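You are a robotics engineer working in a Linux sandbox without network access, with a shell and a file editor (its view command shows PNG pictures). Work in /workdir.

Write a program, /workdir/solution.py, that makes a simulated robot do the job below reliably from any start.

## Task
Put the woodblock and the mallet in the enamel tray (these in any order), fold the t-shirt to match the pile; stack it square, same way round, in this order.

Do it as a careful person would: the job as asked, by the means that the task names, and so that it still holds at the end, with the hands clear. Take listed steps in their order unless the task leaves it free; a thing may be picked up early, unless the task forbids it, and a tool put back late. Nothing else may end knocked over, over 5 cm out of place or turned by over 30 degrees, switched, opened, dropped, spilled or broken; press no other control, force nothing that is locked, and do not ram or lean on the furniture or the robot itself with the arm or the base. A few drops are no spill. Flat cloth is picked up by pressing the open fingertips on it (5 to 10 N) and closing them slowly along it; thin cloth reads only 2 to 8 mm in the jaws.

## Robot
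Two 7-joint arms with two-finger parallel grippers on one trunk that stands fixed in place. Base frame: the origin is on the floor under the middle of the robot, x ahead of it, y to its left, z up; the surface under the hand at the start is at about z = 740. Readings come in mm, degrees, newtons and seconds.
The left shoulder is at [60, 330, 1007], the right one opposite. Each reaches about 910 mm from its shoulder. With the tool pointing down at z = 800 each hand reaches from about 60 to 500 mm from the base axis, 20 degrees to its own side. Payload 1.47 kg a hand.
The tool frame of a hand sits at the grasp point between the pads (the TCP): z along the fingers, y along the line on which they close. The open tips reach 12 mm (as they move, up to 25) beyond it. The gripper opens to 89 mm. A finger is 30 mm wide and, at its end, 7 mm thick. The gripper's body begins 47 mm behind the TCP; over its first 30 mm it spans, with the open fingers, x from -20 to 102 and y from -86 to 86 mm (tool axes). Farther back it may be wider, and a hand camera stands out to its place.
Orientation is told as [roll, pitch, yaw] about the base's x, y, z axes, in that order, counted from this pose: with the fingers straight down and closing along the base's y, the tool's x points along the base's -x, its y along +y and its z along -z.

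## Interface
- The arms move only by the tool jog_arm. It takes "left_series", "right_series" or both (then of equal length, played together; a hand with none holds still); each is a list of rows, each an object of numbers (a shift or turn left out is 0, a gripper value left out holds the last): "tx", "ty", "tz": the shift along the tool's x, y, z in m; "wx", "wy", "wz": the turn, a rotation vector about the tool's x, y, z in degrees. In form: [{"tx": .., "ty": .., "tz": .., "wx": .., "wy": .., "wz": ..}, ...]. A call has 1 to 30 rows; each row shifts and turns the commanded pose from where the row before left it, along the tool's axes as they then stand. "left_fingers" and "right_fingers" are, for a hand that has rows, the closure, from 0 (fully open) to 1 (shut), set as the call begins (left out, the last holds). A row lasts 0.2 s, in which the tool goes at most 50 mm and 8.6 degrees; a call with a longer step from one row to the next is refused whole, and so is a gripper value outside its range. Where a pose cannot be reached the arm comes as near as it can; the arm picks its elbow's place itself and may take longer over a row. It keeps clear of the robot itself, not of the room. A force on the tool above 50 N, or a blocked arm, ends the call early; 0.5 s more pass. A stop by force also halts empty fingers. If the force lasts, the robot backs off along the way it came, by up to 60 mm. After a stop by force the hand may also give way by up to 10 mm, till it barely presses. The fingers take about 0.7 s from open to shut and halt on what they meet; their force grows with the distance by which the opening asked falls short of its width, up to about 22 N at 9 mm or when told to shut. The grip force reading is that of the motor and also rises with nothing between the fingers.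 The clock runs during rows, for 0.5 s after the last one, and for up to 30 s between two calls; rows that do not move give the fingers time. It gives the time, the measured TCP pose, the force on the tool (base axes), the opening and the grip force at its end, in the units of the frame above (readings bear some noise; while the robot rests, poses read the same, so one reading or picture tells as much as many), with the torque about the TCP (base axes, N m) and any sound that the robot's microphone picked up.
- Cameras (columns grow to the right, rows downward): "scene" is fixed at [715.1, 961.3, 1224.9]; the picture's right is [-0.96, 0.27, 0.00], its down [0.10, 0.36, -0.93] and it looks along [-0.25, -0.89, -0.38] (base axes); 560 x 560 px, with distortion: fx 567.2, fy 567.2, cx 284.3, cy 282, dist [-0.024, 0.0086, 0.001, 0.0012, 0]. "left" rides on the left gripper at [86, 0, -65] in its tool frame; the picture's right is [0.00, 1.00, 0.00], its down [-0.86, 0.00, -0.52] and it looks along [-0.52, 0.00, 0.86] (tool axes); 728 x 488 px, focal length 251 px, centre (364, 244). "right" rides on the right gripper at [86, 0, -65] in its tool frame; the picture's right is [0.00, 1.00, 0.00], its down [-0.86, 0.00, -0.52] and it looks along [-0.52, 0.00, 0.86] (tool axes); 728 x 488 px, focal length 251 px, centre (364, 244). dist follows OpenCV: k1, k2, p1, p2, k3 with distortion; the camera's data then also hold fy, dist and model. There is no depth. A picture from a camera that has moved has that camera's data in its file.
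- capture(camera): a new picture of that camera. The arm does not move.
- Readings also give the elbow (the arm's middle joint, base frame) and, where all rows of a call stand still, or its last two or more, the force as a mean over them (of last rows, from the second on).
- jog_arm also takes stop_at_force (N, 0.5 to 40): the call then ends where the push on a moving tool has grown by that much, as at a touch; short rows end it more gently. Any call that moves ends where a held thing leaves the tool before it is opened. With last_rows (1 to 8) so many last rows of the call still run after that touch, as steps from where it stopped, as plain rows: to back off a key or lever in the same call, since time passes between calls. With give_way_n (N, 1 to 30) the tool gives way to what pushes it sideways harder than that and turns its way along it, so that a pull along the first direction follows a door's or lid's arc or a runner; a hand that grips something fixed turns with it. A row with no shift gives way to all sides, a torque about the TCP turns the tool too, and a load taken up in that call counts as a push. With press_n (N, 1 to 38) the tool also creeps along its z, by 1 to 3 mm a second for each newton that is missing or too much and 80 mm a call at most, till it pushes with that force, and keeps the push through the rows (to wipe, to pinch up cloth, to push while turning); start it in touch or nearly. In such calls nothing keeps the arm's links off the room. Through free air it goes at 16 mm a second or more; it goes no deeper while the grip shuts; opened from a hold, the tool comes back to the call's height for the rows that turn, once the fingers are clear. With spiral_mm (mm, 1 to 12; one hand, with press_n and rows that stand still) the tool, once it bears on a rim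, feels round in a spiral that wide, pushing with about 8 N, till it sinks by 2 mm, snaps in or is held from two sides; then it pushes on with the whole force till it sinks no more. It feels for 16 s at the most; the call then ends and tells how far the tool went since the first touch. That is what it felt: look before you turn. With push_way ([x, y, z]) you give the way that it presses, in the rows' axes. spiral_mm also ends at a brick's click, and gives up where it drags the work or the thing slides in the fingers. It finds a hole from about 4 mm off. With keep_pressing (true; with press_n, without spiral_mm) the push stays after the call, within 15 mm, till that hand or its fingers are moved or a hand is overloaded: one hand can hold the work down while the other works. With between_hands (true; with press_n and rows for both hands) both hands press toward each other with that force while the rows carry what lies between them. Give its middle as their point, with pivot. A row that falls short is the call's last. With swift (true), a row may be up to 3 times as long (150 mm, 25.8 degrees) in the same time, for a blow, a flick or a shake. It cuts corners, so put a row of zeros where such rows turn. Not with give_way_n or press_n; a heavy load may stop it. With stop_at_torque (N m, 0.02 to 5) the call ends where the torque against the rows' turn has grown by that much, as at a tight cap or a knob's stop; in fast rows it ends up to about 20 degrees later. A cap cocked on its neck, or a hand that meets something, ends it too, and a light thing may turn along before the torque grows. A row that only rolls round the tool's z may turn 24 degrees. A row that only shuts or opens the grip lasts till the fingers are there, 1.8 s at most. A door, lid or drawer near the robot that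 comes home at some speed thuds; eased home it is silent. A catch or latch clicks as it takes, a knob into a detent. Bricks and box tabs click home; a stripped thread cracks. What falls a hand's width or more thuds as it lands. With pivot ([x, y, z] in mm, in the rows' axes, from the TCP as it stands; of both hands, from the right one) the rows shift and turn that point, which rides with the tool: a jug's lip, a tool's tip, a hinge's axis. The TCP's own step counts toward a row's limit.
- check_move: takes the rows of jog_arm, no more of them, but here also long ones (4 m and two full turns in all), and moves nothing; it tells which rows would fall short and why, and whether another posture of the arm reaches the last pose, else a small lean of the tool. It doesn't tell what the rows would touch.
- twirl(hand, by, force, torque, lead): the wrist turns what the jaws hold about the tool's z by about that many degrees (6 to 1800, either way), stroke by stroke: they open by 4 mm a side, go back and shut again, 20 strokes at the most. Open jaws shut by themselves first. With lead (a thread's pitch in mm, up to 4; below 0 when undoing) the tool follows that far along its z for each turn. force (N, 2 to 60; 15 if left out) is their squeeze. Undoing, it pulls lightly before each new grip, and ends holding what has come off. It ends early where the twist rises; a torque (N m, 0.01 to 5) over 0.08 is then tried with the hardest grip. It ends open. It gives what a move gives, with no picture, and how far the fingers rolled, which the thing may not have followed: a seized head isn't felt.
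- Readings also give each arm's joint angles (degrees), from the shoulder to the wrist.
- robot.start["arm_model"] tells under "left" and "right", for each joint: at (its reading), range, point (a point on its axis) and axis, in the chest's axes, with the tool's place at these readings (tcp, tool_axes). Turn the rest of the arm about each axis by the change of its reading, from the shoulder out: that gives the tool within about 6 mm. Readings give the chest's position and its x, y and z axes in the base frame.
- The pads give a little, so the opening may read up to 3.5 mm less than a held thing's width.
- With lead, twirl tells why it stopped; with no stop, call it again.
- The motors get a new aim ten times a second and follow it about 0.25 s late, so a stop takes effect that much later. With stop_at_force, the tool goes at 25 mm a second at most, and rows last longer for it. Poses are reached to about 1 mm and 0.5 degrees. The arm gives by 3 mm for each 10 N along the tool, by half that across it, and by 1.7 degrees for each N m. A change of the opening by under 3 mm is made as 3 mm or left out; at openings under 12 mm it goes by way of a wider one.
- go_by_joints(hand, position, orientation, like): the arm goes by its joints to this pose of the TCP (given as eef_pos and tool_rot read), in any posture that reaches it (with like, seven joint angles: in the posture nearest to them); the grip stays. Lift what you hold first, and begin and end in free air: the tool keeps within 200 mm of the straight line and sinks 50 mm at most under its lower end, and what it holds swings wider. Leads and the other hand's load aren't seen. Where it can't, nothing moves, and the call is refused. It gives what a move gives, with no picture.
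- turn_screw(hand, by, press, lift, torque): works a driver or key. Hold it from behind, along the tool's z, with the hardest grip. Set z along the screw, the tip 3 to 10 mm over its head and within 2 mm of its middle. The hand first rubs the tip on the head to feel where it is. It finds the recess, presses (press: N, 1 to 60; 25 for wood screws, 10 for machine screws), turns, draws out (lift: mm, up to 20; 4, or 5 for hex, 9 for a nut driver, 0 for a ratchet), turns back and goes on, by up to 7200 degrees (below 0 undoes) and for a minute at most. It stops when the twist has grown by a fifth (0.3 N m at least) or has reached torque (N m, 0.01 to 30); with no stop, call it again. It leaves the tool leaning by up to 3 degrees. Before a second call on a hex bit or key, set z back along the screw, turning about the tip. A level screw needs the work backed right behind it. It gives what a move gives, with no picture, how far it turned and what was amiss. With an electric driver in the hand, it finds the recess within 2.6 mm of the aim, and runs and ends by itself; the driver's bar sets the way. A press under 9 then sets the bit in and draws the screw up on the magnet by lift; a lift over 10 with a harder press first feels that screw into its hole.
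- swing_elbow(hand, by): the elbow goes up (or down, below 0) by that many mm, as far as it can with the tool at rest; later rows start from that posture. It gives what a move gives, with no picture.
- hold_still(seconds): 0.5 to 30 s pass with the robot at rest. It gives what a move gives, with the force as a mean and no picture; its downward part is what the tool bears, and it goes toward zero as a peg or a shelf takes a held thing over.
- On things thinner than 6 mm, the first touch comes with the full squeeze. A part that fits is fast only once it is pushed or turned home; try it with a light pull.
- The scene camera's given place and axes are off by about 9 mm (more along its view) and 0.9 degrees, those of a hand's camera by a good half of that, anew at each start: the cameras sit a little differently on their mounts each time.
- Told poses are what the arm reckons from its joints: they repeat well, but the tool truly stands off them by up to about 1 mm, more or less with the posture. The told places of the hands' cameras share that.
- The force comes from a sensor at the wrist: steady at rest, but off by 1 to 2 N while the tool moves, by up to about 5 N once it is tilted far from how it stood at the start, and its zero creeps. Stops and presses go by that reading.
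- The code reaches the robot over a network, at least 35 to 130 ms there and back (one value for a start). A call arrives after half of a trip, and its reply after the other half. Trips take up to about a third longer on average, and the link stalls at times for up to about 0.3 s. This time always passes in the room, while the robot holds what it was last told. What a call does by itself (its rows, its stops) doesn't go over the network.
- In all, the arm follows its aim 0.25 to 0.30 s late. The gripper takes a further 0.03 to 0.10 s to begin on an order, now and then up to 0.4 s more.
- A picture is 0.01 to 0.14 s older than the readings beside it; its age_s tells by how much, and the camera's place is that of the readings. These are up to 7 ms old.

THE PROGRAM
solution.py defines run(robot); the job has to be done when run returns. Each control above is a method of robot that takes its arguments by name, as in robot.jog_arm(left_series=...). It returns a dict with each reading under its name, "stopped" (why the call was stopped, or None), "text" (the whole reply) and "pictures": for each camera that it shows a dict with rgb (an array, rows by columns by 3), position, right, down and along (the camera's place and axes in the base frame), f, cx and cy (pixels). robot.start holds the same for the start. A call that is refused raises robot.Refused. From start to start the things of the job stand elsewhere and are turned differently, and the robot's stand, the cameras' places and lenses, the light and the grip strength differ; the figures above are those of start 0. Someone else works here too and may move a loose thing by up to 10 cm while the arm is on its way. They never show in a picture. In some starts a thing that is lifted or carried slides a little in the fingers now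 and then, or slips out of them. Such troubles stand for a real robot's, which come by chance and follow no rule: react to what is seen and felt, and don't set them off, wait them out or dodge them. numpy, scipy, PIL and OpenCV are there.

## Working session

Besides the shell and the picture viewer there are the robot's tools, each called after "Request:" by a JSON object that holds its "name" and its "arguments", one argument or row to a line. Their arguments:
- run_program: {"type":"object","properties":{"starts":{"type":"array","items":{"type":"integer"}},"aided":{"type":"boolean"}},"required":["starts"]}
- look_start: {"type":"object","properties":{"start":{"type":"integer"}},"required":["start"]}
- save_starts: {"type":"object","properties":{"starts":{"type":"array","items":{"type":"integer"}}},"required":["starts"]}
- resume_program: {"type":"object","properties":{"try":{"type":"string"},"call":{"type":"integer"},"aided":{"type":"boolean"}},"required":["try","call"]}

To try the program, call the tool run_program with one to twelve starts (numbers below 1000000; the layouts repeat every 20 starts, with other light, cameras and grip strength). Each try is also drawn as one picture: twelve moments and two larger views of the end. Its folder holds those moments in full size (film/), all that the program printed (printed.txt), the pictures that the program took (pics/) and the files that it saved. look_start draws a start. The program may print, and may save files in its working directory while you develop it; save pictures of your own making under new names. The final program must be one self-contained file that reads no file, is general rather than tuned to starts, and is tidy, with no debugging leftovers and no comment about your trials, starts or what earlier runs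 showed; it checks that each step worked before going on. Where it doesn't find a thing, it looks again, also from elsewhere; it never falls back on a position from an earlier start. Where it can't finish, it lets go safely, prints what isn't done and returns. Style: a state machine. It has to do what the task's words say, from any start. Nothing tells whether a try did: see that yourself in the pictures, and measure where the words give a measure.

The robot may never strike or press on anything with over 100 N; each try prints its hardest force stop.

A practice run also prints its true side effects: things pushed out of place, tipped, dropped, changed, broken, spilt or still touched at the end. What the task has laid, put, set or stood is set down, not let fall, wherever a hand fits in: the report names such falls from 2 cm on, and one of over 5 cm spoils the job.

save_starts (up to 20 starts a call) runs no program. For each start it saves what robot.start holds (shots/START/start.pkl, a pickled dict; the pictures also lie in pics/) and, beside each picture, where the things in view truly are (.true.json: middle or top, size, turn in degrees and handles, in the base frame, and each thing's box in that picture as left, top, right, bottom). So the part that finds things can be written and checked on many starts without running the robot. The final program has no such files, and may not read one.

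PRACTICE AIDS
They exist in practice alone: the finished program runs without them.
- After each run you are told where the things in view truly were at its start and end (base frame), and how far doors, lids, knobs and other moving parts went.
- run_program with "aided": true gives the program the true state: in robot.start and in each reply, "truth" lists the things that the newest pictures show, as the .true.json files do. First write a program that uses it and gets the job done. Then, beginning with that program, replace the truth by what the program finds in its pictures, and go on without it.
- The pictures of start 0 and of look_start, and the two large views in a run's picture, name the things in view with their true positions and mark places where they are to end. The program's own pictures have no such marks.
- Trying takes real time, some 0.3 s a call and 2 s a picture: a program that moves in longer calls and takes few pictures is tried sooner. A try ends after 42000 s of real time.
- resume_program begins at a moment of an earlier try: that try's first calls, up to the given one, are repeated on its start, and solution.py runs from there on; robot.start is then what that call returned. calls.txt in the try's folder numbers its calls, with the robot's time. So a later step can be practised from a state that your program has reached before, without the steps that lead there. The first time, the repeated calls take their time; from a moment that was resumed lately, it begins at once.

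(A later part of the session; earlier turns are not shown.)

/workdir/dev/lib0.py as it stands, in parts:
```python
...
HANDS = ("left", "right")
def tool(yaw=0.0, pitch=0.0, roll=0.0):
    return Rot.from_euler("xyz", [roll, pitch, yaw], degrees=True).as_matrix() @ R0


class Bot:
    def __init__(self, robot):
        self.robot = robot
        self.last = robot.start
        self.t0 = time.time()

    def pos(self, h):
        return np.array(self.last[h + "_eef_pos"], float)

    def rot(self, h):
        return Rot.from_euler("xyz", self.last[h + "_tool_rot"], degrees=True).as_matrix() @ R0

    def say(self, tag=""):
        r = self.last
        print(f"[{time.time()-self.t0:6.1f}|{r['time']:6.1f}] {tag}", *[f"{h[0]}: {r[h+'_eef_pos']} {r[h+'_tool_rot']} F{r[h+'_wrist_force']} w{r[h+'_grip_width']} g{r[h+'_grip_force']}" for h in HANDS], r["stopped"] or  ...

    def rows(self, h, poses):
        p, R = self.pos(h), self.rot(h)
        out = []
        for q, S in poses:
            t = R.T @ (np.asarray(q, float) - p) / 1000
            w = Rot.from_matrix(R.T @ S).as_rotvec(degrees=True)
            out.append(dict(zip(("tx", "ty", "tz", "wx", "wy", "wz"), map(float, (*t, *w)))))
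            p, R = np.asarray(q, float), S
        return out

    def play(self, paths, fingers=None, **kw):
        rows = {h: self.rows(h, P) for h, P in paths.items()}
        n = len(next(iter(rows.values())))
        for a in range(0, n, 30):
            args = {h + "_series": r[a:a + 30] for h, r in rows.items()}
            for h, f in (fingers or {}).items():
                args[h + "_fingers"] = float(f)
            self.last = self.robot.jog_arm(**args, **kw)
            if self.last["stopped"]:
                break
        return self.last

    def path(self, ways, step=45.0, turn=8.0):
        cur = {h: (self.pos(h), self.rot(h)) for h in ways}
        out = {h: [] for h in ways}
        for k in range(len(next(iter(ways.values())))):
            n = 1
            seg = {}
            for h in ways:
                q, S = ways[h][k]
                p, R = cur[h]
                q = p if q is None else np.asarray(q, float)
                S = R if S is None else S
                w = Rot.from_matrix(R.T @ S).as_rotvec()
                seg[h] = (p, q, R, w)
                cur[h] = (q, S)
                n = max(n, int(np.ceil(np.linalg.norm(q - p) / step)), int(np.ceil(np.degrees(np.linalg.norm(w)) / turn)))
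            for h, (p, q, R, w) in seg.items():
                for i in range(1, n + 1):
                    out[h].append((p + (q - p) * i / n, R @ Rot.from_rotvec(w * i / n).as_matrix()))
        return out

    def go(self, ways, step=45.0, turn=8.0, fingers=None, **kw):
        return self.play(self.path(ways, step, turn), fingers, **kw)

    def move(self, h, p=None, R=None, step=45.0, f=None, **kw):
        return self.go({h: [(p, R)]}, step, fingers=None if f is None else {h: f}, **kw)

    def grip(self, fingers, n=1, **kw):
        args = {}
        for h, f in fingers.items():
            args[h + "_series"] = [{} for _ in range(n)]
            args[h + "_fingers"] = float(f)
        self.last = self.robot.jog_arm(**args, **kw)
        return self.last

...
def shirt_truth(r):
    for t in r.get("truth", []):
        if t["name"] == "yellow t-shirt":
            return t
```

Request:
{"name": "run_program", "arguments": {
  "starts": [0],
  "aided": true
}}

```text
start 0: the program ran to its end; ended at 49 s after 28 calls; force stops 0; side effects: ts tee is still touched; mallet was let fall 4 cm into its place; picture: runs/002_start0/film.png
truly, at the start (base frame, mm): woodblock middle [381.0, 151.0, 765.0], turned -57.0 degrees; tray top [502.0, 377.0, 744.0], turned -100.0 degrees; mallet middle [620.0, 209.0, 760.0], turned -90.0 degrees; yellow t-shirt middle [538.0, -93.0, 771.0], its own corners (two of the hem, then the upper outer ends) [[615.0, -86.0, 741.0], [543.0, -96.0, 741.0], [487.0, 8.0, 741.0], [592.0, -168.0, 741.0]], the middle of its top edge [453.0, -69.0, 745.0], 21% lying open; enamel tray middle [502.0, 377.0, 752.0], turned -100.0 degrees; folded yellow t-shirt middle [540.0, -437.0, 771.0], turned -81.0 degrees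; folded yellow t-shirt middle [552.0, -426.0, 750.0], turned -83.0 degrees
truly, at the end (base frame, mm): woodblock middle [485.0, 410.0, 769.0], turned -102.0 degrees; tray top [500.0, 374.0, 744.0], turned -102.0 degrees; mallet middle [579.0, 210.0, 760.0], turned -93.0 degrees; yellow t-shirt middle [540.0, -95.0, 1138.0], its own corners (two of the hem, then the upper outer ends) [[607.0, -56.0, 1072.0], [565.0, -82.0, 1116.0], [462.0, -42.0, 1077.0], [604.0, -105.0, 979.0]], the middle of its top edge [448.0, -96.0, 1107.0], 13% lying open; enamel tray middle [500.0, 374.0, 752.0], turned -102.0 degrees
 -0.2, 0.0] w88.8 g0.1 stopped in row 5 (left hand): the held thing left the tool; the commanded pose is now the measured one
[  78.7|  26.5] set l: [519.8, 333.4, 768.4] [-0.1, 0.1, -9.3] F[-0.3, 0.2, -0.2] w0.0 g16.8 r: [395.6, -240.8, 1090.3] [0.0, 0.0, 0.1] F[0.4, 0.2, -0.1] w88.8 g0.1 stopped in row 10 (left hand): the force on the tool changed by as much as was asked; the commanded pose now lies on the row's line, as far along as the tool got
[  82.0|  27.7] open l: [519.8, 333.6, 768.3] [-0.1, 0.1, -9.3] F[-0.3, 0.7, -0.1] w43.7 g0.1 r: [395.6, -240.8, 1090.3] [0.0, 0.0, 0.1] F[0.4, 0.1, -0.3] w88.8 g0.0 
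[  85.2|  29.1] up l: [510.6, 342.0, 879.9] [0.0, 0.0, -10.1] F[-0.1, -0.1, -0.3] w43.9 g0.0 r: [395.5, -240.9, 1090.3] [0.0, 0.0, 0.1] F[0.2, 0.1, 0.0] w88.8 g0.1 
[  90.5|  31.4] pile l: [510.6, 342.0, 879.9] [0.0, 0.0, -10.3] F[0.0, -0.2, -0.4] w43.9 g0.1 r: [551.9, -426.8, 899.9] [-0.1, 20.1, -0.1] F[0.7, -0.7, -0.1] w88.8 g0.1 
[  97.2|  34.4] shirt l: [510.6, 342.1, 879.8] [0.0, 0.0, -10.3] F[0.0, -0.1, 0.0] w43.9 g0.0 r: [537.8, -93.6, 930.7] [0.1, 0.2, 0.1] F[0.0, 0.1, -0.3] w88.8 g0.1 
[ 155.7|  41.1] shirt down l: [510.6, 342.1, 879.8] [0.0, 0.0, -10.3] F[-0.2, 0.0, 0.1] w43.9 g0.1 r: [538.2, -92.5, 800.1] [-0.1, -0.2, 0.1] F[0.2, -0.3, 0.1] w88.8 g0.0 
[ 219.6|  43.7] grip l: [510.6, 342.1, 879.8] [0.0, 0.0, -10.3] F[-0.2, -0.1, 0.1] w43.9 g0.1 r: [538.4, -92.2, 800.5] [-0.2, -0.3, 0.1] F[0.5, -0.2, 0.3] w11.5 g21.3 
[ 305.7|  46.4] lift l: [510.6, 342.0, 879.8] [0.0, 0.0, -10.3] F[-0.3, 0.1, -0.1] w43.9 g0.0 r: [537.8, -95.3, 1207.3] [0.2, 0.0, 0.0] F[0.0, 0.5, -0.4] w11.3 g21.2 
{'name': 'yellow t-shirt', 'centre': [540.0, -96.0, 1138.0], 'corners': [[449.0, -39.0, 1082.0], [450.0, -123.0, 1146.0], [632.0, -118.0, 995.0], [610.0, -36.0, 1102.0]], 'top_z': 1238.0, 'own_corners': [[610.0, -59.0, 1073.0], [565.0, -82.0, 1116.0], [460.0, -47.0, 1076.0], [605.0, -113.0, 979.0]], 'lies_open': 0.13, 'neck': [444.0, -98.0, 1109.0]}
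[ 382.7|  48.7] look l: [538.8, 287.9, 999.9] [-50.2, 0.1, 0.2] F[0.1, 0.6, -0.2] w88.8 g0.1 r: [538.0, -95.0, 1207.7] [0.3, -0.1, -0.1] F[0.4, -0.1, -0.5] w11.3 g20.7 
{'name': 'yellow t-shirt', 'centre': [540.0, -95.0, 1138.0], 'corners': [[452.0, -34.0, 1084.0], [451.0, -122.0, 1145.0], [631.0, -110.0, 994.0], [608.0, -34.0, 1102.0]], 'top_z': 1238.0, 'own_corners': [[607.0, -57.0, 1072.0], [566.0, -82.0, 1116.0], [462.0, -42.0, 1077.0], [603.0, -105.0, 979.0]], 'lies_open': 0.13, 'neck': [448.0, -96.0, 1107.0]}
```

```bash
cd /workdir; ls -R runs | head -60; cat runs/002_start0/printed.txt | cut -c1-330; cat runs/002_start0/calls.txt | cut -c1-200
```

```text
runs:
002_start0

runs/002_start0:
calls.txt
film
film.png
pics
printed.txt
solution.py

runs/002_start0/film:
00_0s.png
01_8s.png
02_13s.png
03_13s.png
04_24s.png
05_29s.png
06_34s.png
07_41s.png
08_46s.png
09_46s.png
10_46s.png
11_49s.png

runs/002_start0/pics:
000_left.json
000_left.png
000_right.json
000_right.png
000_scene.json
000_scene.png
002_left.json
002_left.png
012_left.json
012_left.png
022_left.json
022_left.png
024_right.json
024_right.png
027_right.json
027_right.png
033_scene.json
033_scene.png
035_left.json
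035_left.png
dict_keys(['woodblock', 'tray', 'mallet', 'yellow t-shirt', 'enamel tray', 'folded yellow t-shirt'])
[   4.7|   1.8] above l: [381.0, 150.1, 880.0] [0.2, -0.2, 32.9] F[-0.1, -0.3, 0.2] w58.0 g0.1 r: [395.5, -239.9, 1090.4] [0.0, 0.0, 0.1] F[0.0, -0.3, -0.1] w88.8 g0.0 
dict_keys(['stopped', 'text', 'time', 'left_eef_pos', 'left_tool_rot', 'left_wrist_force', 'left_moment', 'left_grip_width', 'left_grip_force', 'left_joint angles', 'left_elbow', 'right_eef_pos', 'right_tool_rot', 'right_wrist_force', 'right_moment', 'right_grip_width', 'right_grip_force', 'right_joint angles', 'right_elbow', "l
time: 1.8
left_eef_pos: [381.0, 150.1, 880.0]
left_tool_rot: [0.2, -0.2, 32.9]
left_wrist_force: [-0.1, -0.3, 0.2]
left_moment: [0.03, -0.03, 0.0]
left_grip_width: 58.0
left_grip_force: 0.1
left_joint angles: [36.9, -12.3, -7.4, 145.3, -2.5, 46.9, -115.8]
left_elbow: [55.0, 342.1, 1304.0]
right_eef_pos: [395.5, -239.9, 1090.4]
right_tool_rot: [0.0, 0.0, 0.1]
right_wrist_force: [0.0, -0.3, -0.1]
right_moment: [0.04, -0.01, 0.0]
right_grip_width: 88.8
right_grip_force: 0.0
right_joint angles: [76.6, -39.0, -42.2, 119.5, -25.0, 91.2, -139.2]
right_elbow: [58.8, -488.1, 1259.0]
left joints allow a turn about the tool's z of: [60.0, -300.0]
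chest position: [0.1, 0.3, 1007.1]
chest axes: [[1.0, 0.0, 0.0], [0.0, 1.0, 0.0], [0.0, 0.0, 1.0]]
[   6.0|   1.8] pic l: [381.0, 150.1, 880.0] [0.2, -0.2, 32.9] F[-0.1, -0.3, 0.2] w58.0 g0.1 r: [395.5, -239.9, 1090.4] [0.0, 0.0, 0.1] F[0.0, -0.3, -0.1] w88.8 g0.0 
dict_keys(['stopped', 'text', 'taken', 'truth', 'pictures'])
[  10.7|   3.0] down l: [384.4, 148.6, 783.1] [-1.1, 0.0, 32.8] F[1.1, -2.1, 9.3] w60.0 g3.4 r: [395.5, -240.2, 1090.3] [0.0, -0.1, 0.1] F[0.1, -0.2, -0.3] w88.8 g0.0 
[  15.6|   4.6] grip l: [386.7, 147.1, 789.5] [-0.6, -0.1, 33.0] F[1.1, -1.2, 23.1] w20.0 g22.4 r: [395.3, -240.2, 1090.4] [0.0, -0.1, 0.1] F[0.3, -0.1, -0.3] w88.8 g0.0 
[  27.8|   7.7] over l: [463.5, 422.0, 793.1] [0.2, -0.1, -10.1] F[1.0, 1.5, 25.9] w20.0 g21.4 r: [395.2, -240.9, 1090.3] [0.1, -0.1, 0.1] F[0.2, -0.3, -0.1] w88.8 g0.0 
[  32.3|   8.6] set l: [463.5, 422.2, 793.2] [0.0, 0.0, -10.4] F[-2.2, 0.3, 3.9] w20.0 g21.6 r: [395.4, -240.6, 1090.3] [0.0, 0.0, 0.1] F[0.2, -0.5, -0.4] w88.8 g0.0 stopped in row 2 (left hand): the force on the tool changed by as much as was asked; the commanded pose now lies on the row's line, as far along as the tool got
[  37.3|  10.3] open l: [463.6, 422.2, 793.1] [0.0, 0.0, -10.5] F[-0.1, -0.1, -0.1] w44.4 g0.0 r: [395.6, -240.5, 1090.3] [0.0, 0.0, 0.1] F[0.2, -0.2, -0.4] w88.8 g0.0 
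[  40.4|  11.6] up l: [463.8, 417.5, 879.9] [0.1, -0.1, -9.5] F[-0.2, 0.2, -0.3] w44.4 g0.0 r: [395.6, -240.5, 1090.3] [0.0, 0.0, 0.1] F[0.2, -0.2, 0.0] w88.8 g0.1 
[  44.0|  13.3] above l: [634.8, 208.6, 879.3] [0.3, 0.2, 0.0] F[-0.3, 0.4, -0.3] w57.3 g0.1 r: [395.5, -240.6, 1090.3] [0.0, -0.1, 0.1] F[0.1, -0.2, -0.1] w88.8 g0.0 
dict_keys(['stopped', 'text', 'time', 'left_eef_pos', 'left_tool_rot', 'left_wrist_force', 'left_moment', 'left_grip_width', 'left_grip_force', 'left_joint angles', 'left_elbow', 'right_eef_pos', 'right_tool_rot', 'right_wrist_force', 'right_moment', 'right_grip_width', 'right_grip_force', 'right_joint angles', 'right_elbow', "l
time: 13.3
left_eef_pos: [634.8, 208.6, 879.3]
left_tool_rot: [0.3, 0.2, 0.0]
left_wrist_force: [-0.3, 0.4, -0.3]
left_moment: [-0.05, -0.06, 0.0]
left_grip_width: 57.3
left_grip_force: 0.1
left_joint angles: [145.0, -46.7, -115.8, 92.1, -44.3, 70.4, -141.8]
left_elbow: [274.9, 422.0, 1191.0]
right_eef_pos: [395.5, -240.6, 1090.3]
right_tool_rot: [0.0, -0.1, 0.1]
right_wrist_force: [0.1, -0.2, -0.1]
right_moment: [0.04, 0.02, 0.01]
right_grip_width: 88.8
right_grip_force: 0.0
right_joint angles: [76.5, -39.0, -42.2, 119.6, -25.1, 91.2, -139.2]
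right_elbow: [58.1, -487.9, 1259.0]
left joints allow a turn about the tool's z of: [40.0, -330.0]
chest position: [0.1, 0.2, 1007.1]
chest axes: [[1.0, -0.0001, 0.0], [0.0001, 1.0, -0.0001], [0.0, 0.0001, 1.0]]
[  45.5|  13.3] pic l: [634.8, 208.6, 879.3] [0.3, 0.2, 0.0] F[-0.3, 0.4, -0.3] w57.3 g0.1 r: [395.5, -240.6, 1090.3] [0.0, -0.1, 0.1] F[0.1, -0.2, -0.1] w88.8 g0.0 
dict_keys(['stopped', 'text', 'taken', 'truth', 'pictures'])
[  48.4|  14.6] down l: [635.5, 207.2, 761.8] [-0.2, -0.2, -0.2] F[0.5, 0.1, 3.6] w58.0 g1.3 r: [395.6, -240.6, 1090.2] [0.0, -0.1, 0.1] F[0.3, -0.3, -0.4] w88.8 g0.0 
[  52.1|  15.8] grip l: [636.6, 208.4, 765.5] [-0.2, -0.6, -0.1] F[0.1, 1.6, 8.8] w20.0 g21.7 r: [395.4, -240.6, 1090.3] [0.0, -0.1, 0.1] F[0.4, -0.2, -0.4] w88.8 g0.1 
[  56.2|  17.3] over l: [601.4, 241.8, 855.4] [-0.1, 0.1, -2.8] F[0.0, -0.4, -0.2] w0.0 g16.9 r: [395.7, -241.0, 1090.2] [0.0, 0.0, 0.0] F[0.4, -0.2, 0.0] w88.8 g0.1 stopped in row 5 (left hand): the held thing left the tool; the commanded pose is now the measured one
[  78.7|  26.5] set l: [519.8, 333.4, 768.4] [-0.1, 0.1, -9.3] F[-0.3, 0.2, -0.2] w0.0 g16.8 r: [395.6, -240.8, 1090.3] [0.0, 0.0, 0.1] F[0.4, 0.2, -0.1] w88.8 g0.1 stopped in row 10 (left hand): the force on the tool changed by as much as was asked; the commanded pose now lies on the row's line, as far along as the tool got
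[  82.0|  27.7] open l: [519.8, 333.6, 768.3] [-0.1, 0.1, -9.3] F[-0.3, 0.7, -0.1] w43.7 g0.1 r: [395.6, -240.8, 1090.3] [0.0, 0.0, 0.1] F[0.4, 0.1, -0.3] w88.8 g0.0 
[  85.2|  29.1] up l: [510.6, 342.0, 879.9] [0.0, 0.0, -10.1] F[-0.1, -0.1, -0.3] w43.9 g0.0 r: [395.5, -240.9, 1090.3] [0.0, 0.0, 0.1] F[0.2, 0.1, 0.0] w88.8 g0.1 
[  90.5|  31.4] pile l: [510.6, 342.0, 879.9] [0.0, 0.0, -10.3] F[0.0, -0.2, -0.4] w43.9 g0.1 r: [551.9, -426.8, 899.9] [-0.1, 20.1, -0.1] F[0.7, -0.7, -0.1] w88.8 g0.1 
[  97.2|  34.4] shirt l: [510.6, 342.1, 879.8] [0.0, 0.0, -10.3] F[0.0, -0.1, 0.0] w43.9 g0.0 r: [537.8, -93.6, 930.7] [0.1, 0.2, 0.1] F[0.0, 0.1, -0.3] w88.8 g0.1 
[ 155.7|  41.1] shirt down l: [510.6, 342.1, 879.8] [0.0, 0.0, -10.3] F[-0.2, 0.0, 0.1] w43.9 g0.1 r: [538.2, -92.5, 800.1] [-0.1, -0.2, 0.1] F[0.2, -0.3, 0.1] w88.8 g0.0 
[ 219.6|  43.7] grip l: [510.6, 342.1, 879.8] [0.0, 0.0, -10.3] F[-0.2, -0.1, 0.1] w43.9 g0.1 r: [538.4, -92.2, 800.5] [-0.2, -0.3, 0.1] F[0.5, -0.2, 0.3] w11.5 g21.3 
[ 305.7|  46.4] lift l: [510.6, 342.0, 879.8] [0.0, 0.0, -10.3] F[-0.3, 0.1, -0.1] w43.9 g0.0 r: [537.8, -95.3, 1207.3] [0.2, 0.0, 0.0] F[0.0, 0.5, -0.4] w11.3 g21.2 
{'name': 'yellow t-shirt', 'centre': [540.0, -96.0, 1138.0], 'corners': [[449.0, -39.0, 1082.0], [450.0, -123.0, 1146.0], [632.0, -118.0, 995.0], [610.0, -36.0, 1102.0]], 'top_z': 1238.0, 'own_corners': [[610.0, -59.0, 1073.0], [565.0, -82.0, 1116.0], [460.0, -47.0, 1076.0], [605.0, -113.0, 979.0]], 'lies_open': 0.13, 'neck': [4
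[ 382.7|  48.7] look l: [538.8, 287.9, 999.9] [-50.2, 0.1, 0.2] F[0.1, 0.6, -0.2] w88.8 g0.1 r: [538.0, -95.0, 1207.7] [0.3, -0.1, -0.1] F[0.4, -0.1, -0.5] w11.3 g20.7 
{'name': 'yellow t-shirt', 'centre': [540.0, -95.0, 1138.0], 'corners': [[452.0, -34.0, 1084.0], [451.0, -122.0, 1145.0], [631.0, -110.0, 994.0], [608.0, -34.0, 1102.0]], 'top_z': 1238.0, 'own_corners': [[607.0, -57.0, 1072.0], [566.0, -82.0, 1116.0], [462.0, -42.0, 1077.0], [603.0, -105.0, 979.0]], 'lies_open': 0.13, 'neck': [4
1 1.8 s jog_arm
2 1.8 s capture
3 3.0 s jog_arm
4 4.6 s jog_arm
5 7.7 s jog_arm
6 8.6 s jog_arm
7 10.3 s jog_arm
8 11.6 s jog_arm
9 13.3 s jog_arm
10 13.4 s capture
11 14.6 s jog_arm
12 15.8 s jog_arm
13 17.3 s jog_arm
14 23.9 s jog_arm
15 26.5 s jog_arm
16 27.7 s jog_arm
17 29.1 s jog_arm
18 29.2 s capture
19 31.4 s jog_arm
20 31.4 s capture
21 34.4 s jog_arm
22 34.5 s capture
23 41.1 s jog_arm
24 43.7 s jog_arm
25 46.4 s jog_arm
26 46.5 s capture
27 48.7 s jog_arm
28 48.8 s capture
```

View /workdir/runs/002_start0/film.png

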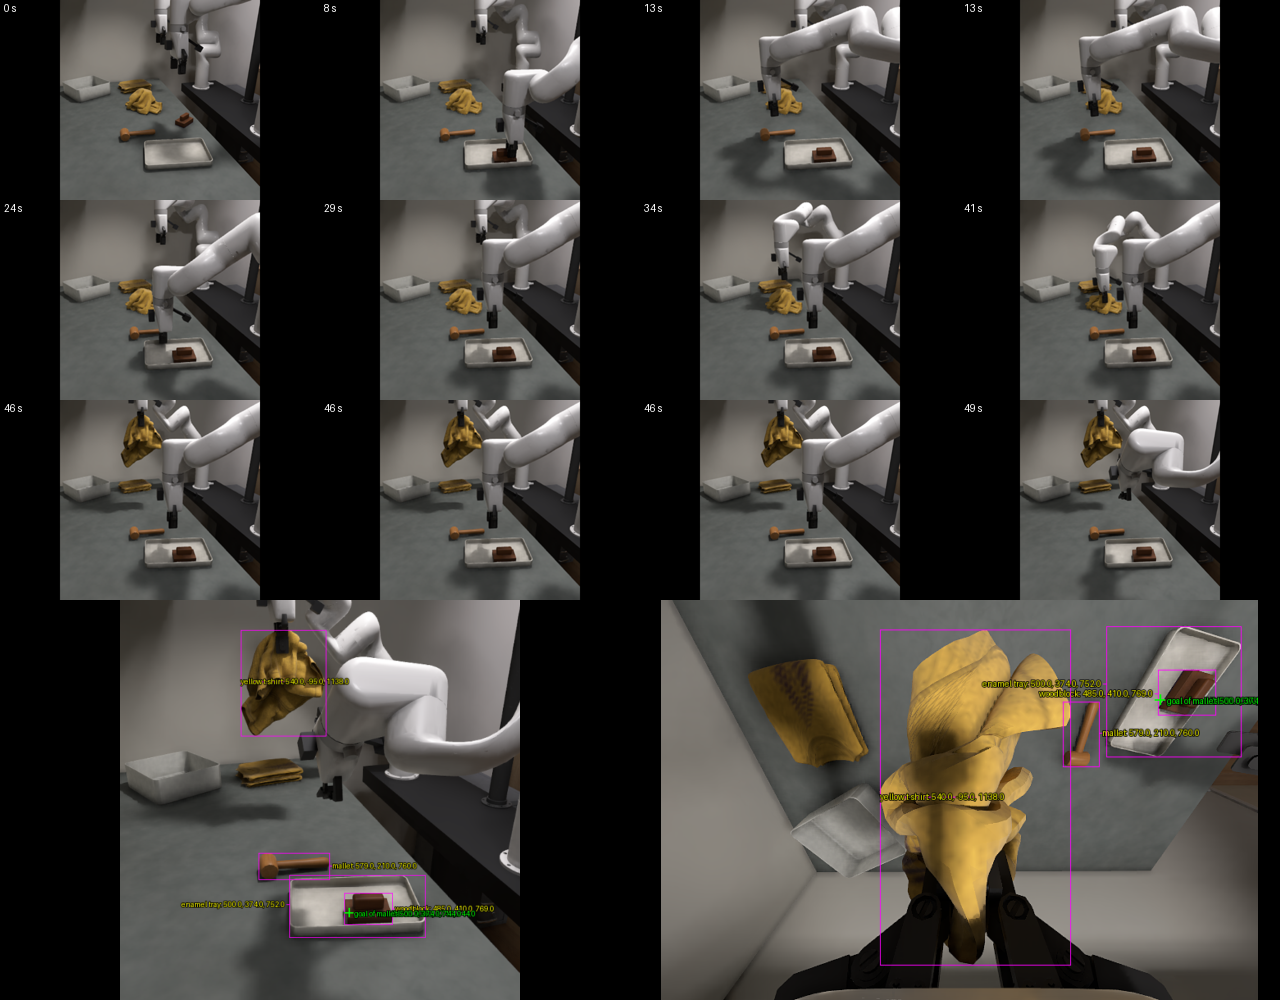

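```bash
cd /workdir; which gcc g++ cc clang tcc rustc go; python3 -m pip list 2>/dev/null; lscpu | grep -E "Model name|Flags" | cut -c1-600; python3 - <<'E'
from PIL import Image
P='/workdir/runs/002_start0/pics/'
names=['002_left','012_left','024_right','027_right','035_left','022_left']
M=Image.new('RGB',(728*2,488*3))
for i,n in enumerate(names): M.paste(Image.open(P+n+'.png'),((i%2)*728,(i//2)*488))
M.save('/workdir/pics/t.png')
E
```

```text
which: no gcc in (/usr/local/sbin:/usr/local/bin:/usr/sbin:/usr/bin:/sbin:/bin)
which: no g++ in (/usr/local/sbin:/usr/local/bin:/usr/sbin:/usr/bin:/sbin:/bin)
which: no cc in (/usr/local/sbin:/usr/local/bin:/usr/sbin:/usr/bin:/sbin:/bin)
which: no clang in (/usr/local/sbin:/usr/local/bin:/usr/sbin:/usr/bin:/sbin:/bin)
which: no tcc in (/usr/local/sbin:/usr/local/bin:/usr/sbin:/usr/bin:/sbin:/bin)
which: no rustc in (/usr/local/sbin:/usr/local/bin:/usr/sbin:/usr/bin:/sbin:/bin)
which: no go in (/usr/local/sbin:/usr/local/bin:/usr/sbin:/usr/bin:/sbin:/bin)
bash: lscpu: command not found
```

View /workdir/pics/t.png

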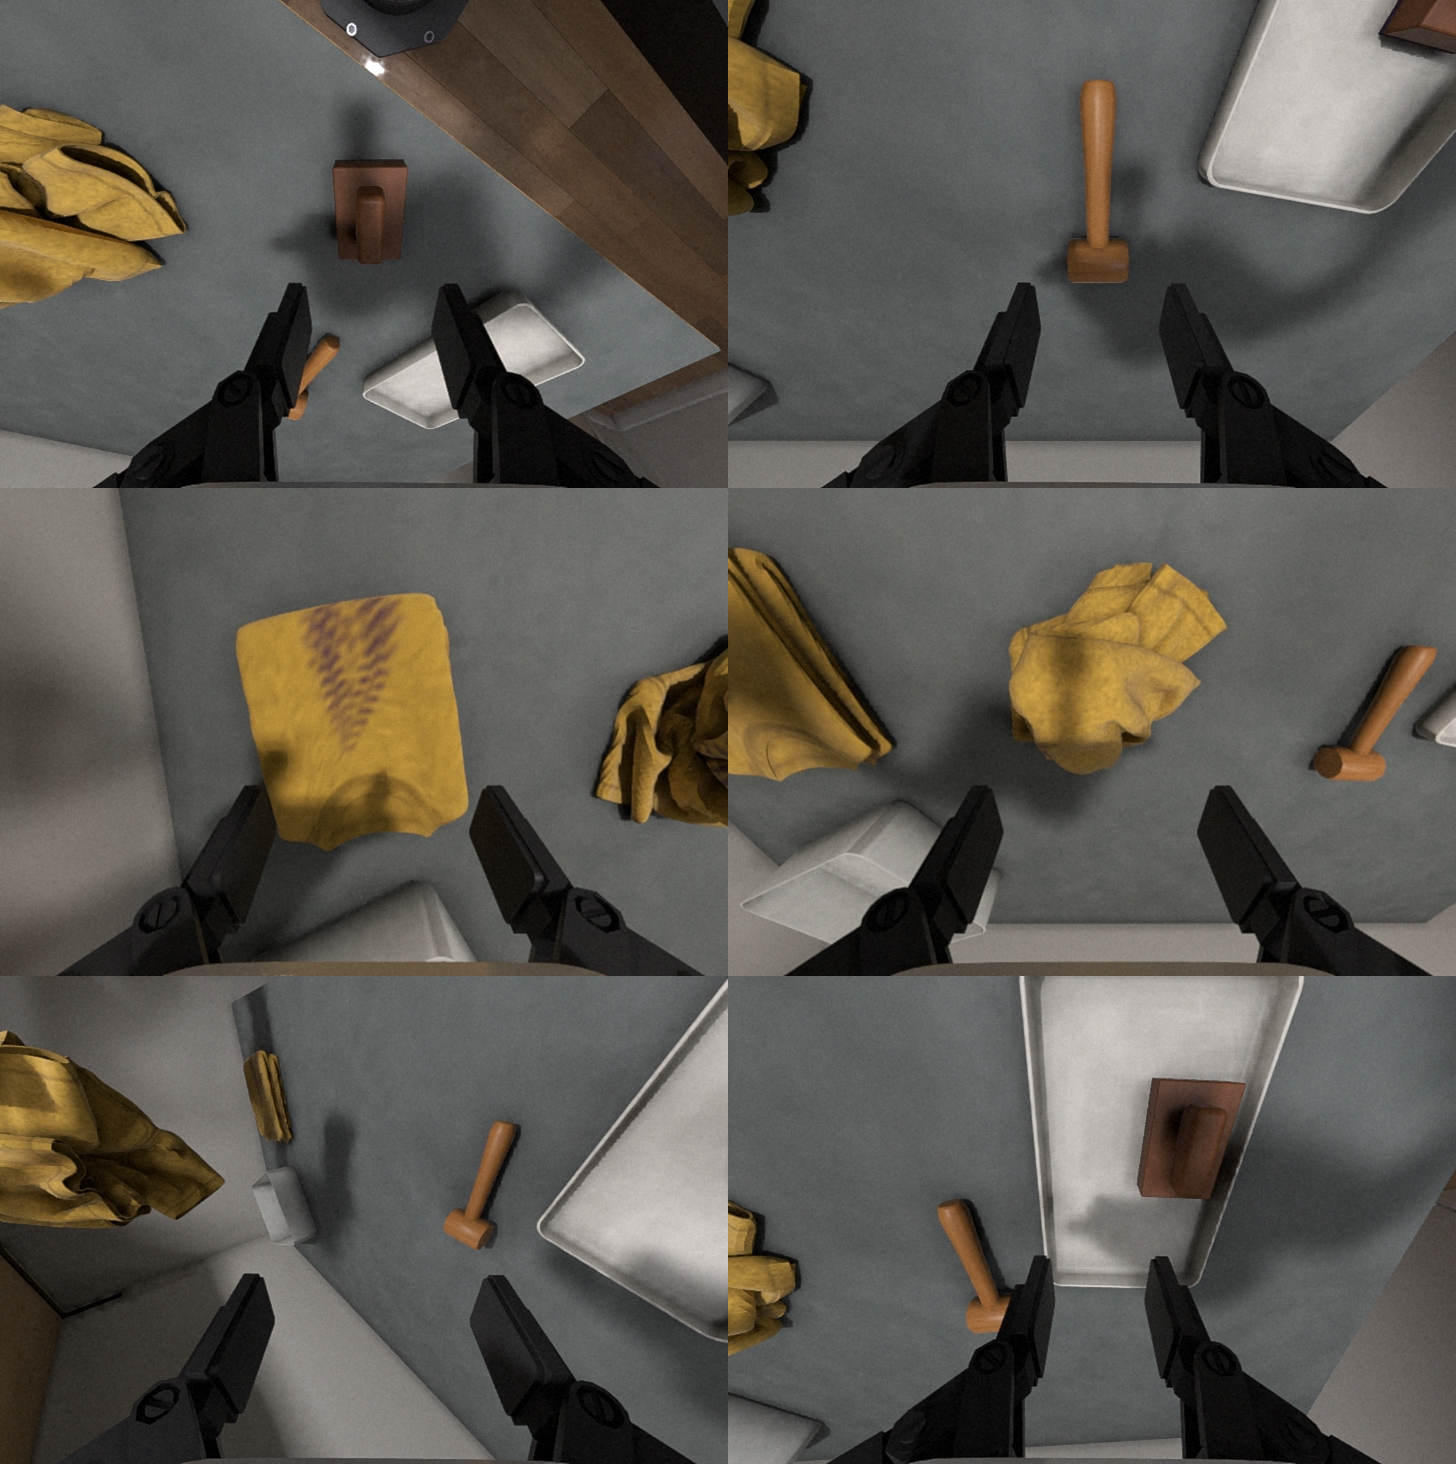

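```bash
cd /workdir; cat > dev/viz.py <<'E'
import json, numpy as np, cv2
def load(path):
    d=json.load(open(path.replace('.png','.json')))
    for k in ('position','right','down','along'): d[k]=np.array(d[k],float)
    d['rgb']=cv2.imread(path)[:,:,::-1].copy()
    return d
def proj(c,P):
    P=np.atleast_2d(np.asarray(P,float))-c['position']
    z=P@c['along']
    return np.stack([c['cx']+c['f']*(P@c['right'])/z,c['cy']+c['f']*(P@c['down'])/z],-1)
def ortho(c,x0,x1,y0,y1,s=1.0,z=741):
    # picture with +x up, +y to the left
    xs=np.arange(x1,x0,-s); ys=np.arange(y1,y0,-s)
    X,Y=np.meshgrid(xs,ys,indexing='ij')
    uv=proj(c,np.stack([X.ravel(),Y.ravel(),np.full(X.size,z)],-1)).reshape(*X.shape,2).astype(np.float32)
    return cv2.remap(c['rgb'],uv[...,0],uv[...,1],cv2.INTER_CUBIC)
def sheet(ims,cols,out,scale=1.0,labels=None):
    ims=[cv2.resize(i,None,fx=scale,fy=scale,interpolation=cv2.INTER_AREA) if scale!=1 else i.copy() for i in ims]
    h=max(i.shape[0] for i in ims); w=max(i.shape[1] for i in ims)
    rows=(len(ims)+cols-1)//cols
    M=np.zeros((h*rows,w*cols,3),np.uint8)
    for k,i in enumerate(ims):
        i=np.ascontiguousarray(i)
        if labels: cv2.putText(i,str(labels[k]),(3,14),0,0.45,(0,255,255),1)
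        M[(k//cols)*h:(k//cols)*h+i.shape[0],(k%cols)*w:(k%cols)*w+i.shape[1]]=i
    cv2.imwrite(out,M[:,:,::-1])
E
python3 - <<'E'
import sys; sys.path.insert(0,'dev')
from viz import *
ims=[]
for i in (7,18):
  for cam in ('right','left'):
    c=load(f'shots/{i}/pics/000_{cam}.png')
    t=[t for t in json.load(open(f'shots/{i}/pics/000_{cam}.true.json'))['things'] if 'neck' in t][0]
    print(i,np.array(t['own_corners'])-t['centre'],np.array(t['neck'])-t['centre'])
    uv=proj(c,t['own_corners']+[t['neck']]); m=proj(c,t['centre'])[0].astype(int)
    x0,y0=max(m[0]-130,0),max(m[1]-110,0)
    im=cv2.resize(c['rgb'][y0:y0+220,x0:x0+260],None,fx=2.4,fy=2.4,interpolation=cv2.INTER_CUBIC)
    for n,p in zip(['H1','H2','S1','S2','N'],uv):
        q=tuple(((p-[x0,y0])*2.4).astype(int)); cv2.circle(im,q,4,(255,0,255),-1); cv2.putText(im,n,q,0,0.6,(0,255,255),2)
    ims.append(im)
sheet(ims,2,'pics/t.png')
E
```

```text
7 [[ 77.   7. -30.]
 [  5.  -3. -30.]
 [-51. 101. -30.]
 [ 54. -75. -30.]] [-85.  24. -26.]
7 [[ 77.   7. -30.]
 [  5.  -3. -30.]
 [-51. 101. -30.]
 [ 54. -75. -30.]] [-85.  24. -26.]
18 [[ -77.   -7.  -30.]
 [  -5.    3.  -30.]
 [  51. -101.  -30.]
 [ -54.   75.  -30.]] [ 85. -24. -26.]
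18 [[ -77.   -7.  -30.]
 [  -5.    3.  -30.]
 [  51. -101.  -30.]
 [ -54.   75.  -30.]] [ 85. -24. -26.]
```

View /workdir/pics/t.png

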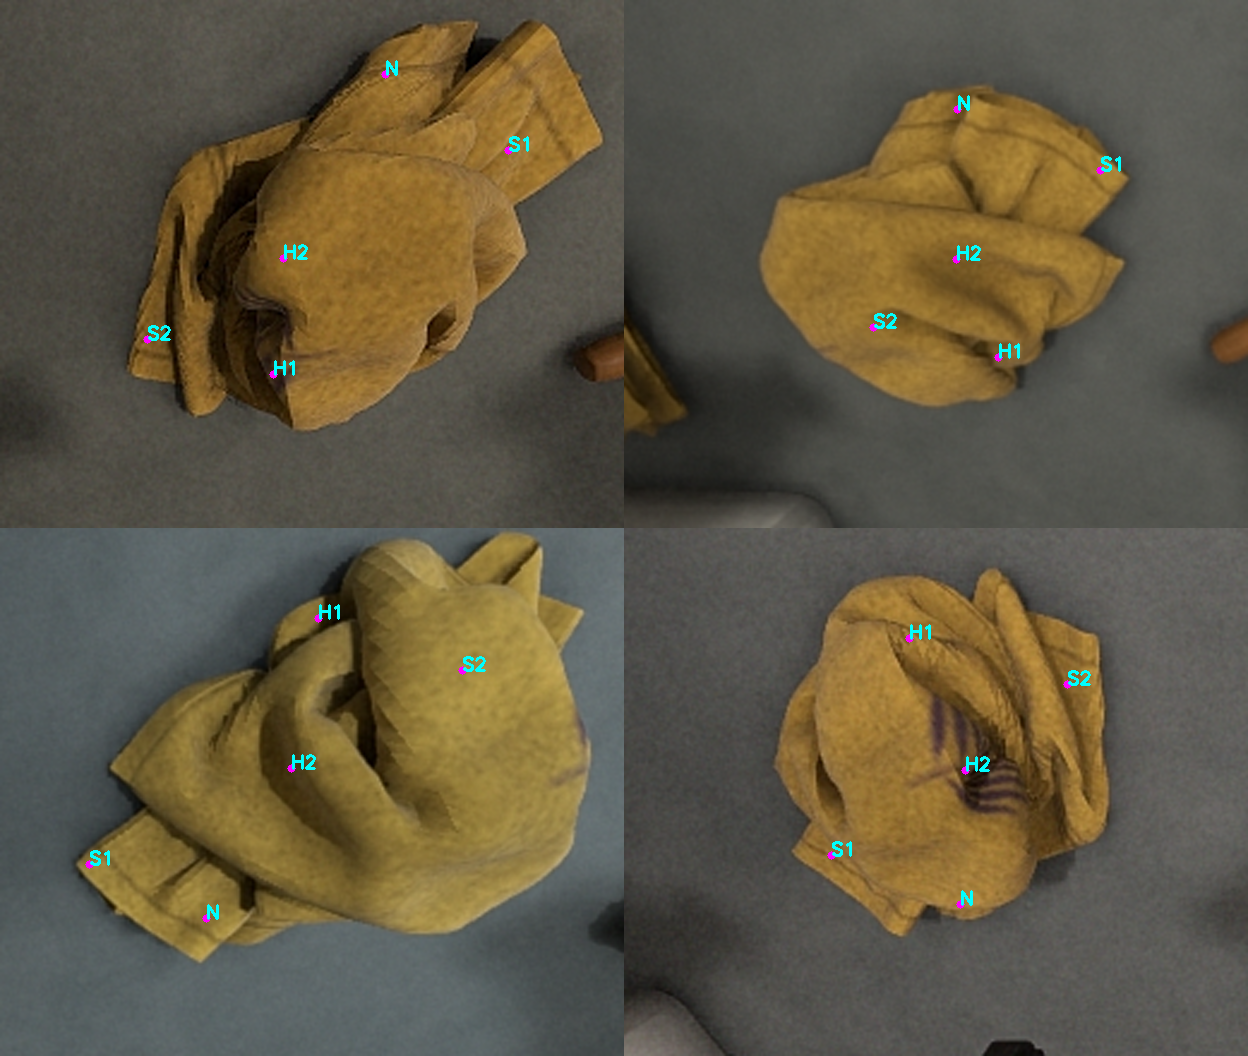

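```bash
cd /workdir/dev && python3 - <<'E'
s=open('lib0.py').read()
s=s.replace('''        self.t0 = time.time()
''','''        self.t0 = time.time()
        self.aim = {h: (self.pos(h), self.rot(h)) for h in HANDS}

    def force(self, h):
        return np.array(self.last[h + "_wrist_force"], float)

    def sync(self, h, hard):
        p, R = self.aim[h]
        q = self.pos(h) - 0.45 * self.force(h)
        off = Rot.from_matrix(R.T @ self.rot(h)).magnitude()
        if hard or np.linalg.norm(q - p) > 6 or off > np.radians(4):
            self.aim[h] = (q, self.rot(h))
''')
s=s.replace('''    def rows(self, h, poses):
        p, R = self.pos(h), self.rot(h)''','''    def rows(self, h, poses):
        p, R = self.aim[h]''')
s=s.replace('''            if self.last["stopped"]:
                break
        return self.last
''','''            if self.last["stopped"]:
                break
        for h, P in paths.items():
            self.aim[h] = (np.asarray(P[-1][0], float), P[-1][1])
            self.sync(h, bool(self.last["stopped"]) or "press_n" in kw)
        return self.last
''')
s=s.replace("cur = {h: (self.pos(h), self.rot(h)) for h in ways}","cur = {h: self.aim[h] for h in ways}")
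s=s.replace('''        self.last = self.robot.jog_arm(**args, **kw)
        return self.last

    def pic''','''        self.last = self.robot.jog_arm(**args, **kw)
        for h in fingers:
            self.sync(h, bool(self.last["stopped"]) or "press_n" in kw)
        return self.last

    def pic''')
s+='''

def tell(b, cam):
    b.pic(cam)
    t = shirt_truth(b.cap)
    if t:
        print("   truth", cam, t["own_corners"], t["neck"], t["top_z"], t["lies_open"], flush=True)
    return t
'''
open('lib0.py','w').write(s)
E
cat > e2.py <<'E'

def run(robot):
    b = Bot(robot)
    t = shirt_truth(robot.start)
    c = np.array(t["centre"][:2])
    key = int(round(b.pos("left")[0]))
    mode = {354: "two", 405: "two", 408: "one", 423: "one"}[key]
    S = [np.array(p[:2]) for p in t["own_corners"][2:]]
    S.sort(key=lambda p: -p[1])
    S = [p + 8 * (c - p) / np.linalg.norm(c - p) for p in S]
    cy = c[1]
    if mode == "two":
        b.go({"left": [([*S[0], 900], tool(0, 0, -12))], "right": [([*S[1], 900], tool(0, 0, 12))]}, fingers={"left": 0.5, "right": 0.5}); b.say("above")
        b.go({"left": [([*S[0], 767], None)], "right": [([*S[1], 767], None)]}); b.say("down")
        b.grip({"left": 1, "right": 1}, n=4, press_n=7); b.say("pinch")
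        tell(b, "left"); tell(b, "right")
        b.go({"left": [([470, cy + 130, 1000], tool(0)), ([450, cy + 180, 1280], tool(0))], "right": [([470, cy - 130, 1000], tool(0)), ([450, cy - 180, 1280], tool(0))]}); b.say("lift")
        tell(b, "left"); tell(b, "scene")
        w = 180
        for i in range(7):
            w += 20
            b.go({"left": [([450, cy + w, 1280], None)], "right": [([450, cy - w, 1280], None)]}, step=20); b.say("stretch %d" % (2 * w))
            if b.force("right")[1] - b.force("left")[1] > 3 or b.last["stopped"]:
                break
        tell(b, "left"); tell(b, "right"); tell(b, "scene")
        w -= 10
        b.go({h: [([640, cy + s * w, 1200], tool(0, -25)), ([600, cy + s * w, 1100], tool(0, -20)), ([300, cy + s * w, 800], tool(0)), ([250, cy + s * w, 775], tool(0))] for h, s in (("left", 1), ("right", -1))}); b.say("lay")
        b.grip({"left": 0.4, "right": 0.4}, n=2); b.say("open")
        b.go({h: [([250, cy + s * w, 850], tool(0)), ([450, cy + s * 130, 1200], tool(0, 12))] for h, s in (("left", 1), ("right", -1))}, fingers={"left": 0, "right": 0}); b.say("up")
        tell(b, "left"); tell(b, "right"); tell(b, "scene")
        for i in range(3):
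            b.last = robot.hold_still(seconds=1); b.say("still")
    else:
        p = S[1]
        b.go({"left": [([330, cy + 380, 1150], tool(-20, 0, -20))], "right": [([*p, 900], tool(0, 0, 10))]}, fingers={"left": 0, "right": 0.5}); b.say("above")
        b.move("right", [*p, 767]); b.say("down")
        b.grip({"right": 1}, n=4, press_n=7); b.say("pinch")
        b.go({"right": [([470, cy - 40, 1000], tool(0)), ([480, cy - 60, 1480], tool(20, -60))]}); b.say("lift")
        tell(b, "left"); tell(b, "right"); tell(b, "scene")
        b.move("left", [330, cy + 300, 950], tool(0, -35, -45)); b.say("look")
        tell(b, "left"); tell(b, "scene")
E
cat lib0.py e2.py > ../solution.py
```

```text
(no output)
```

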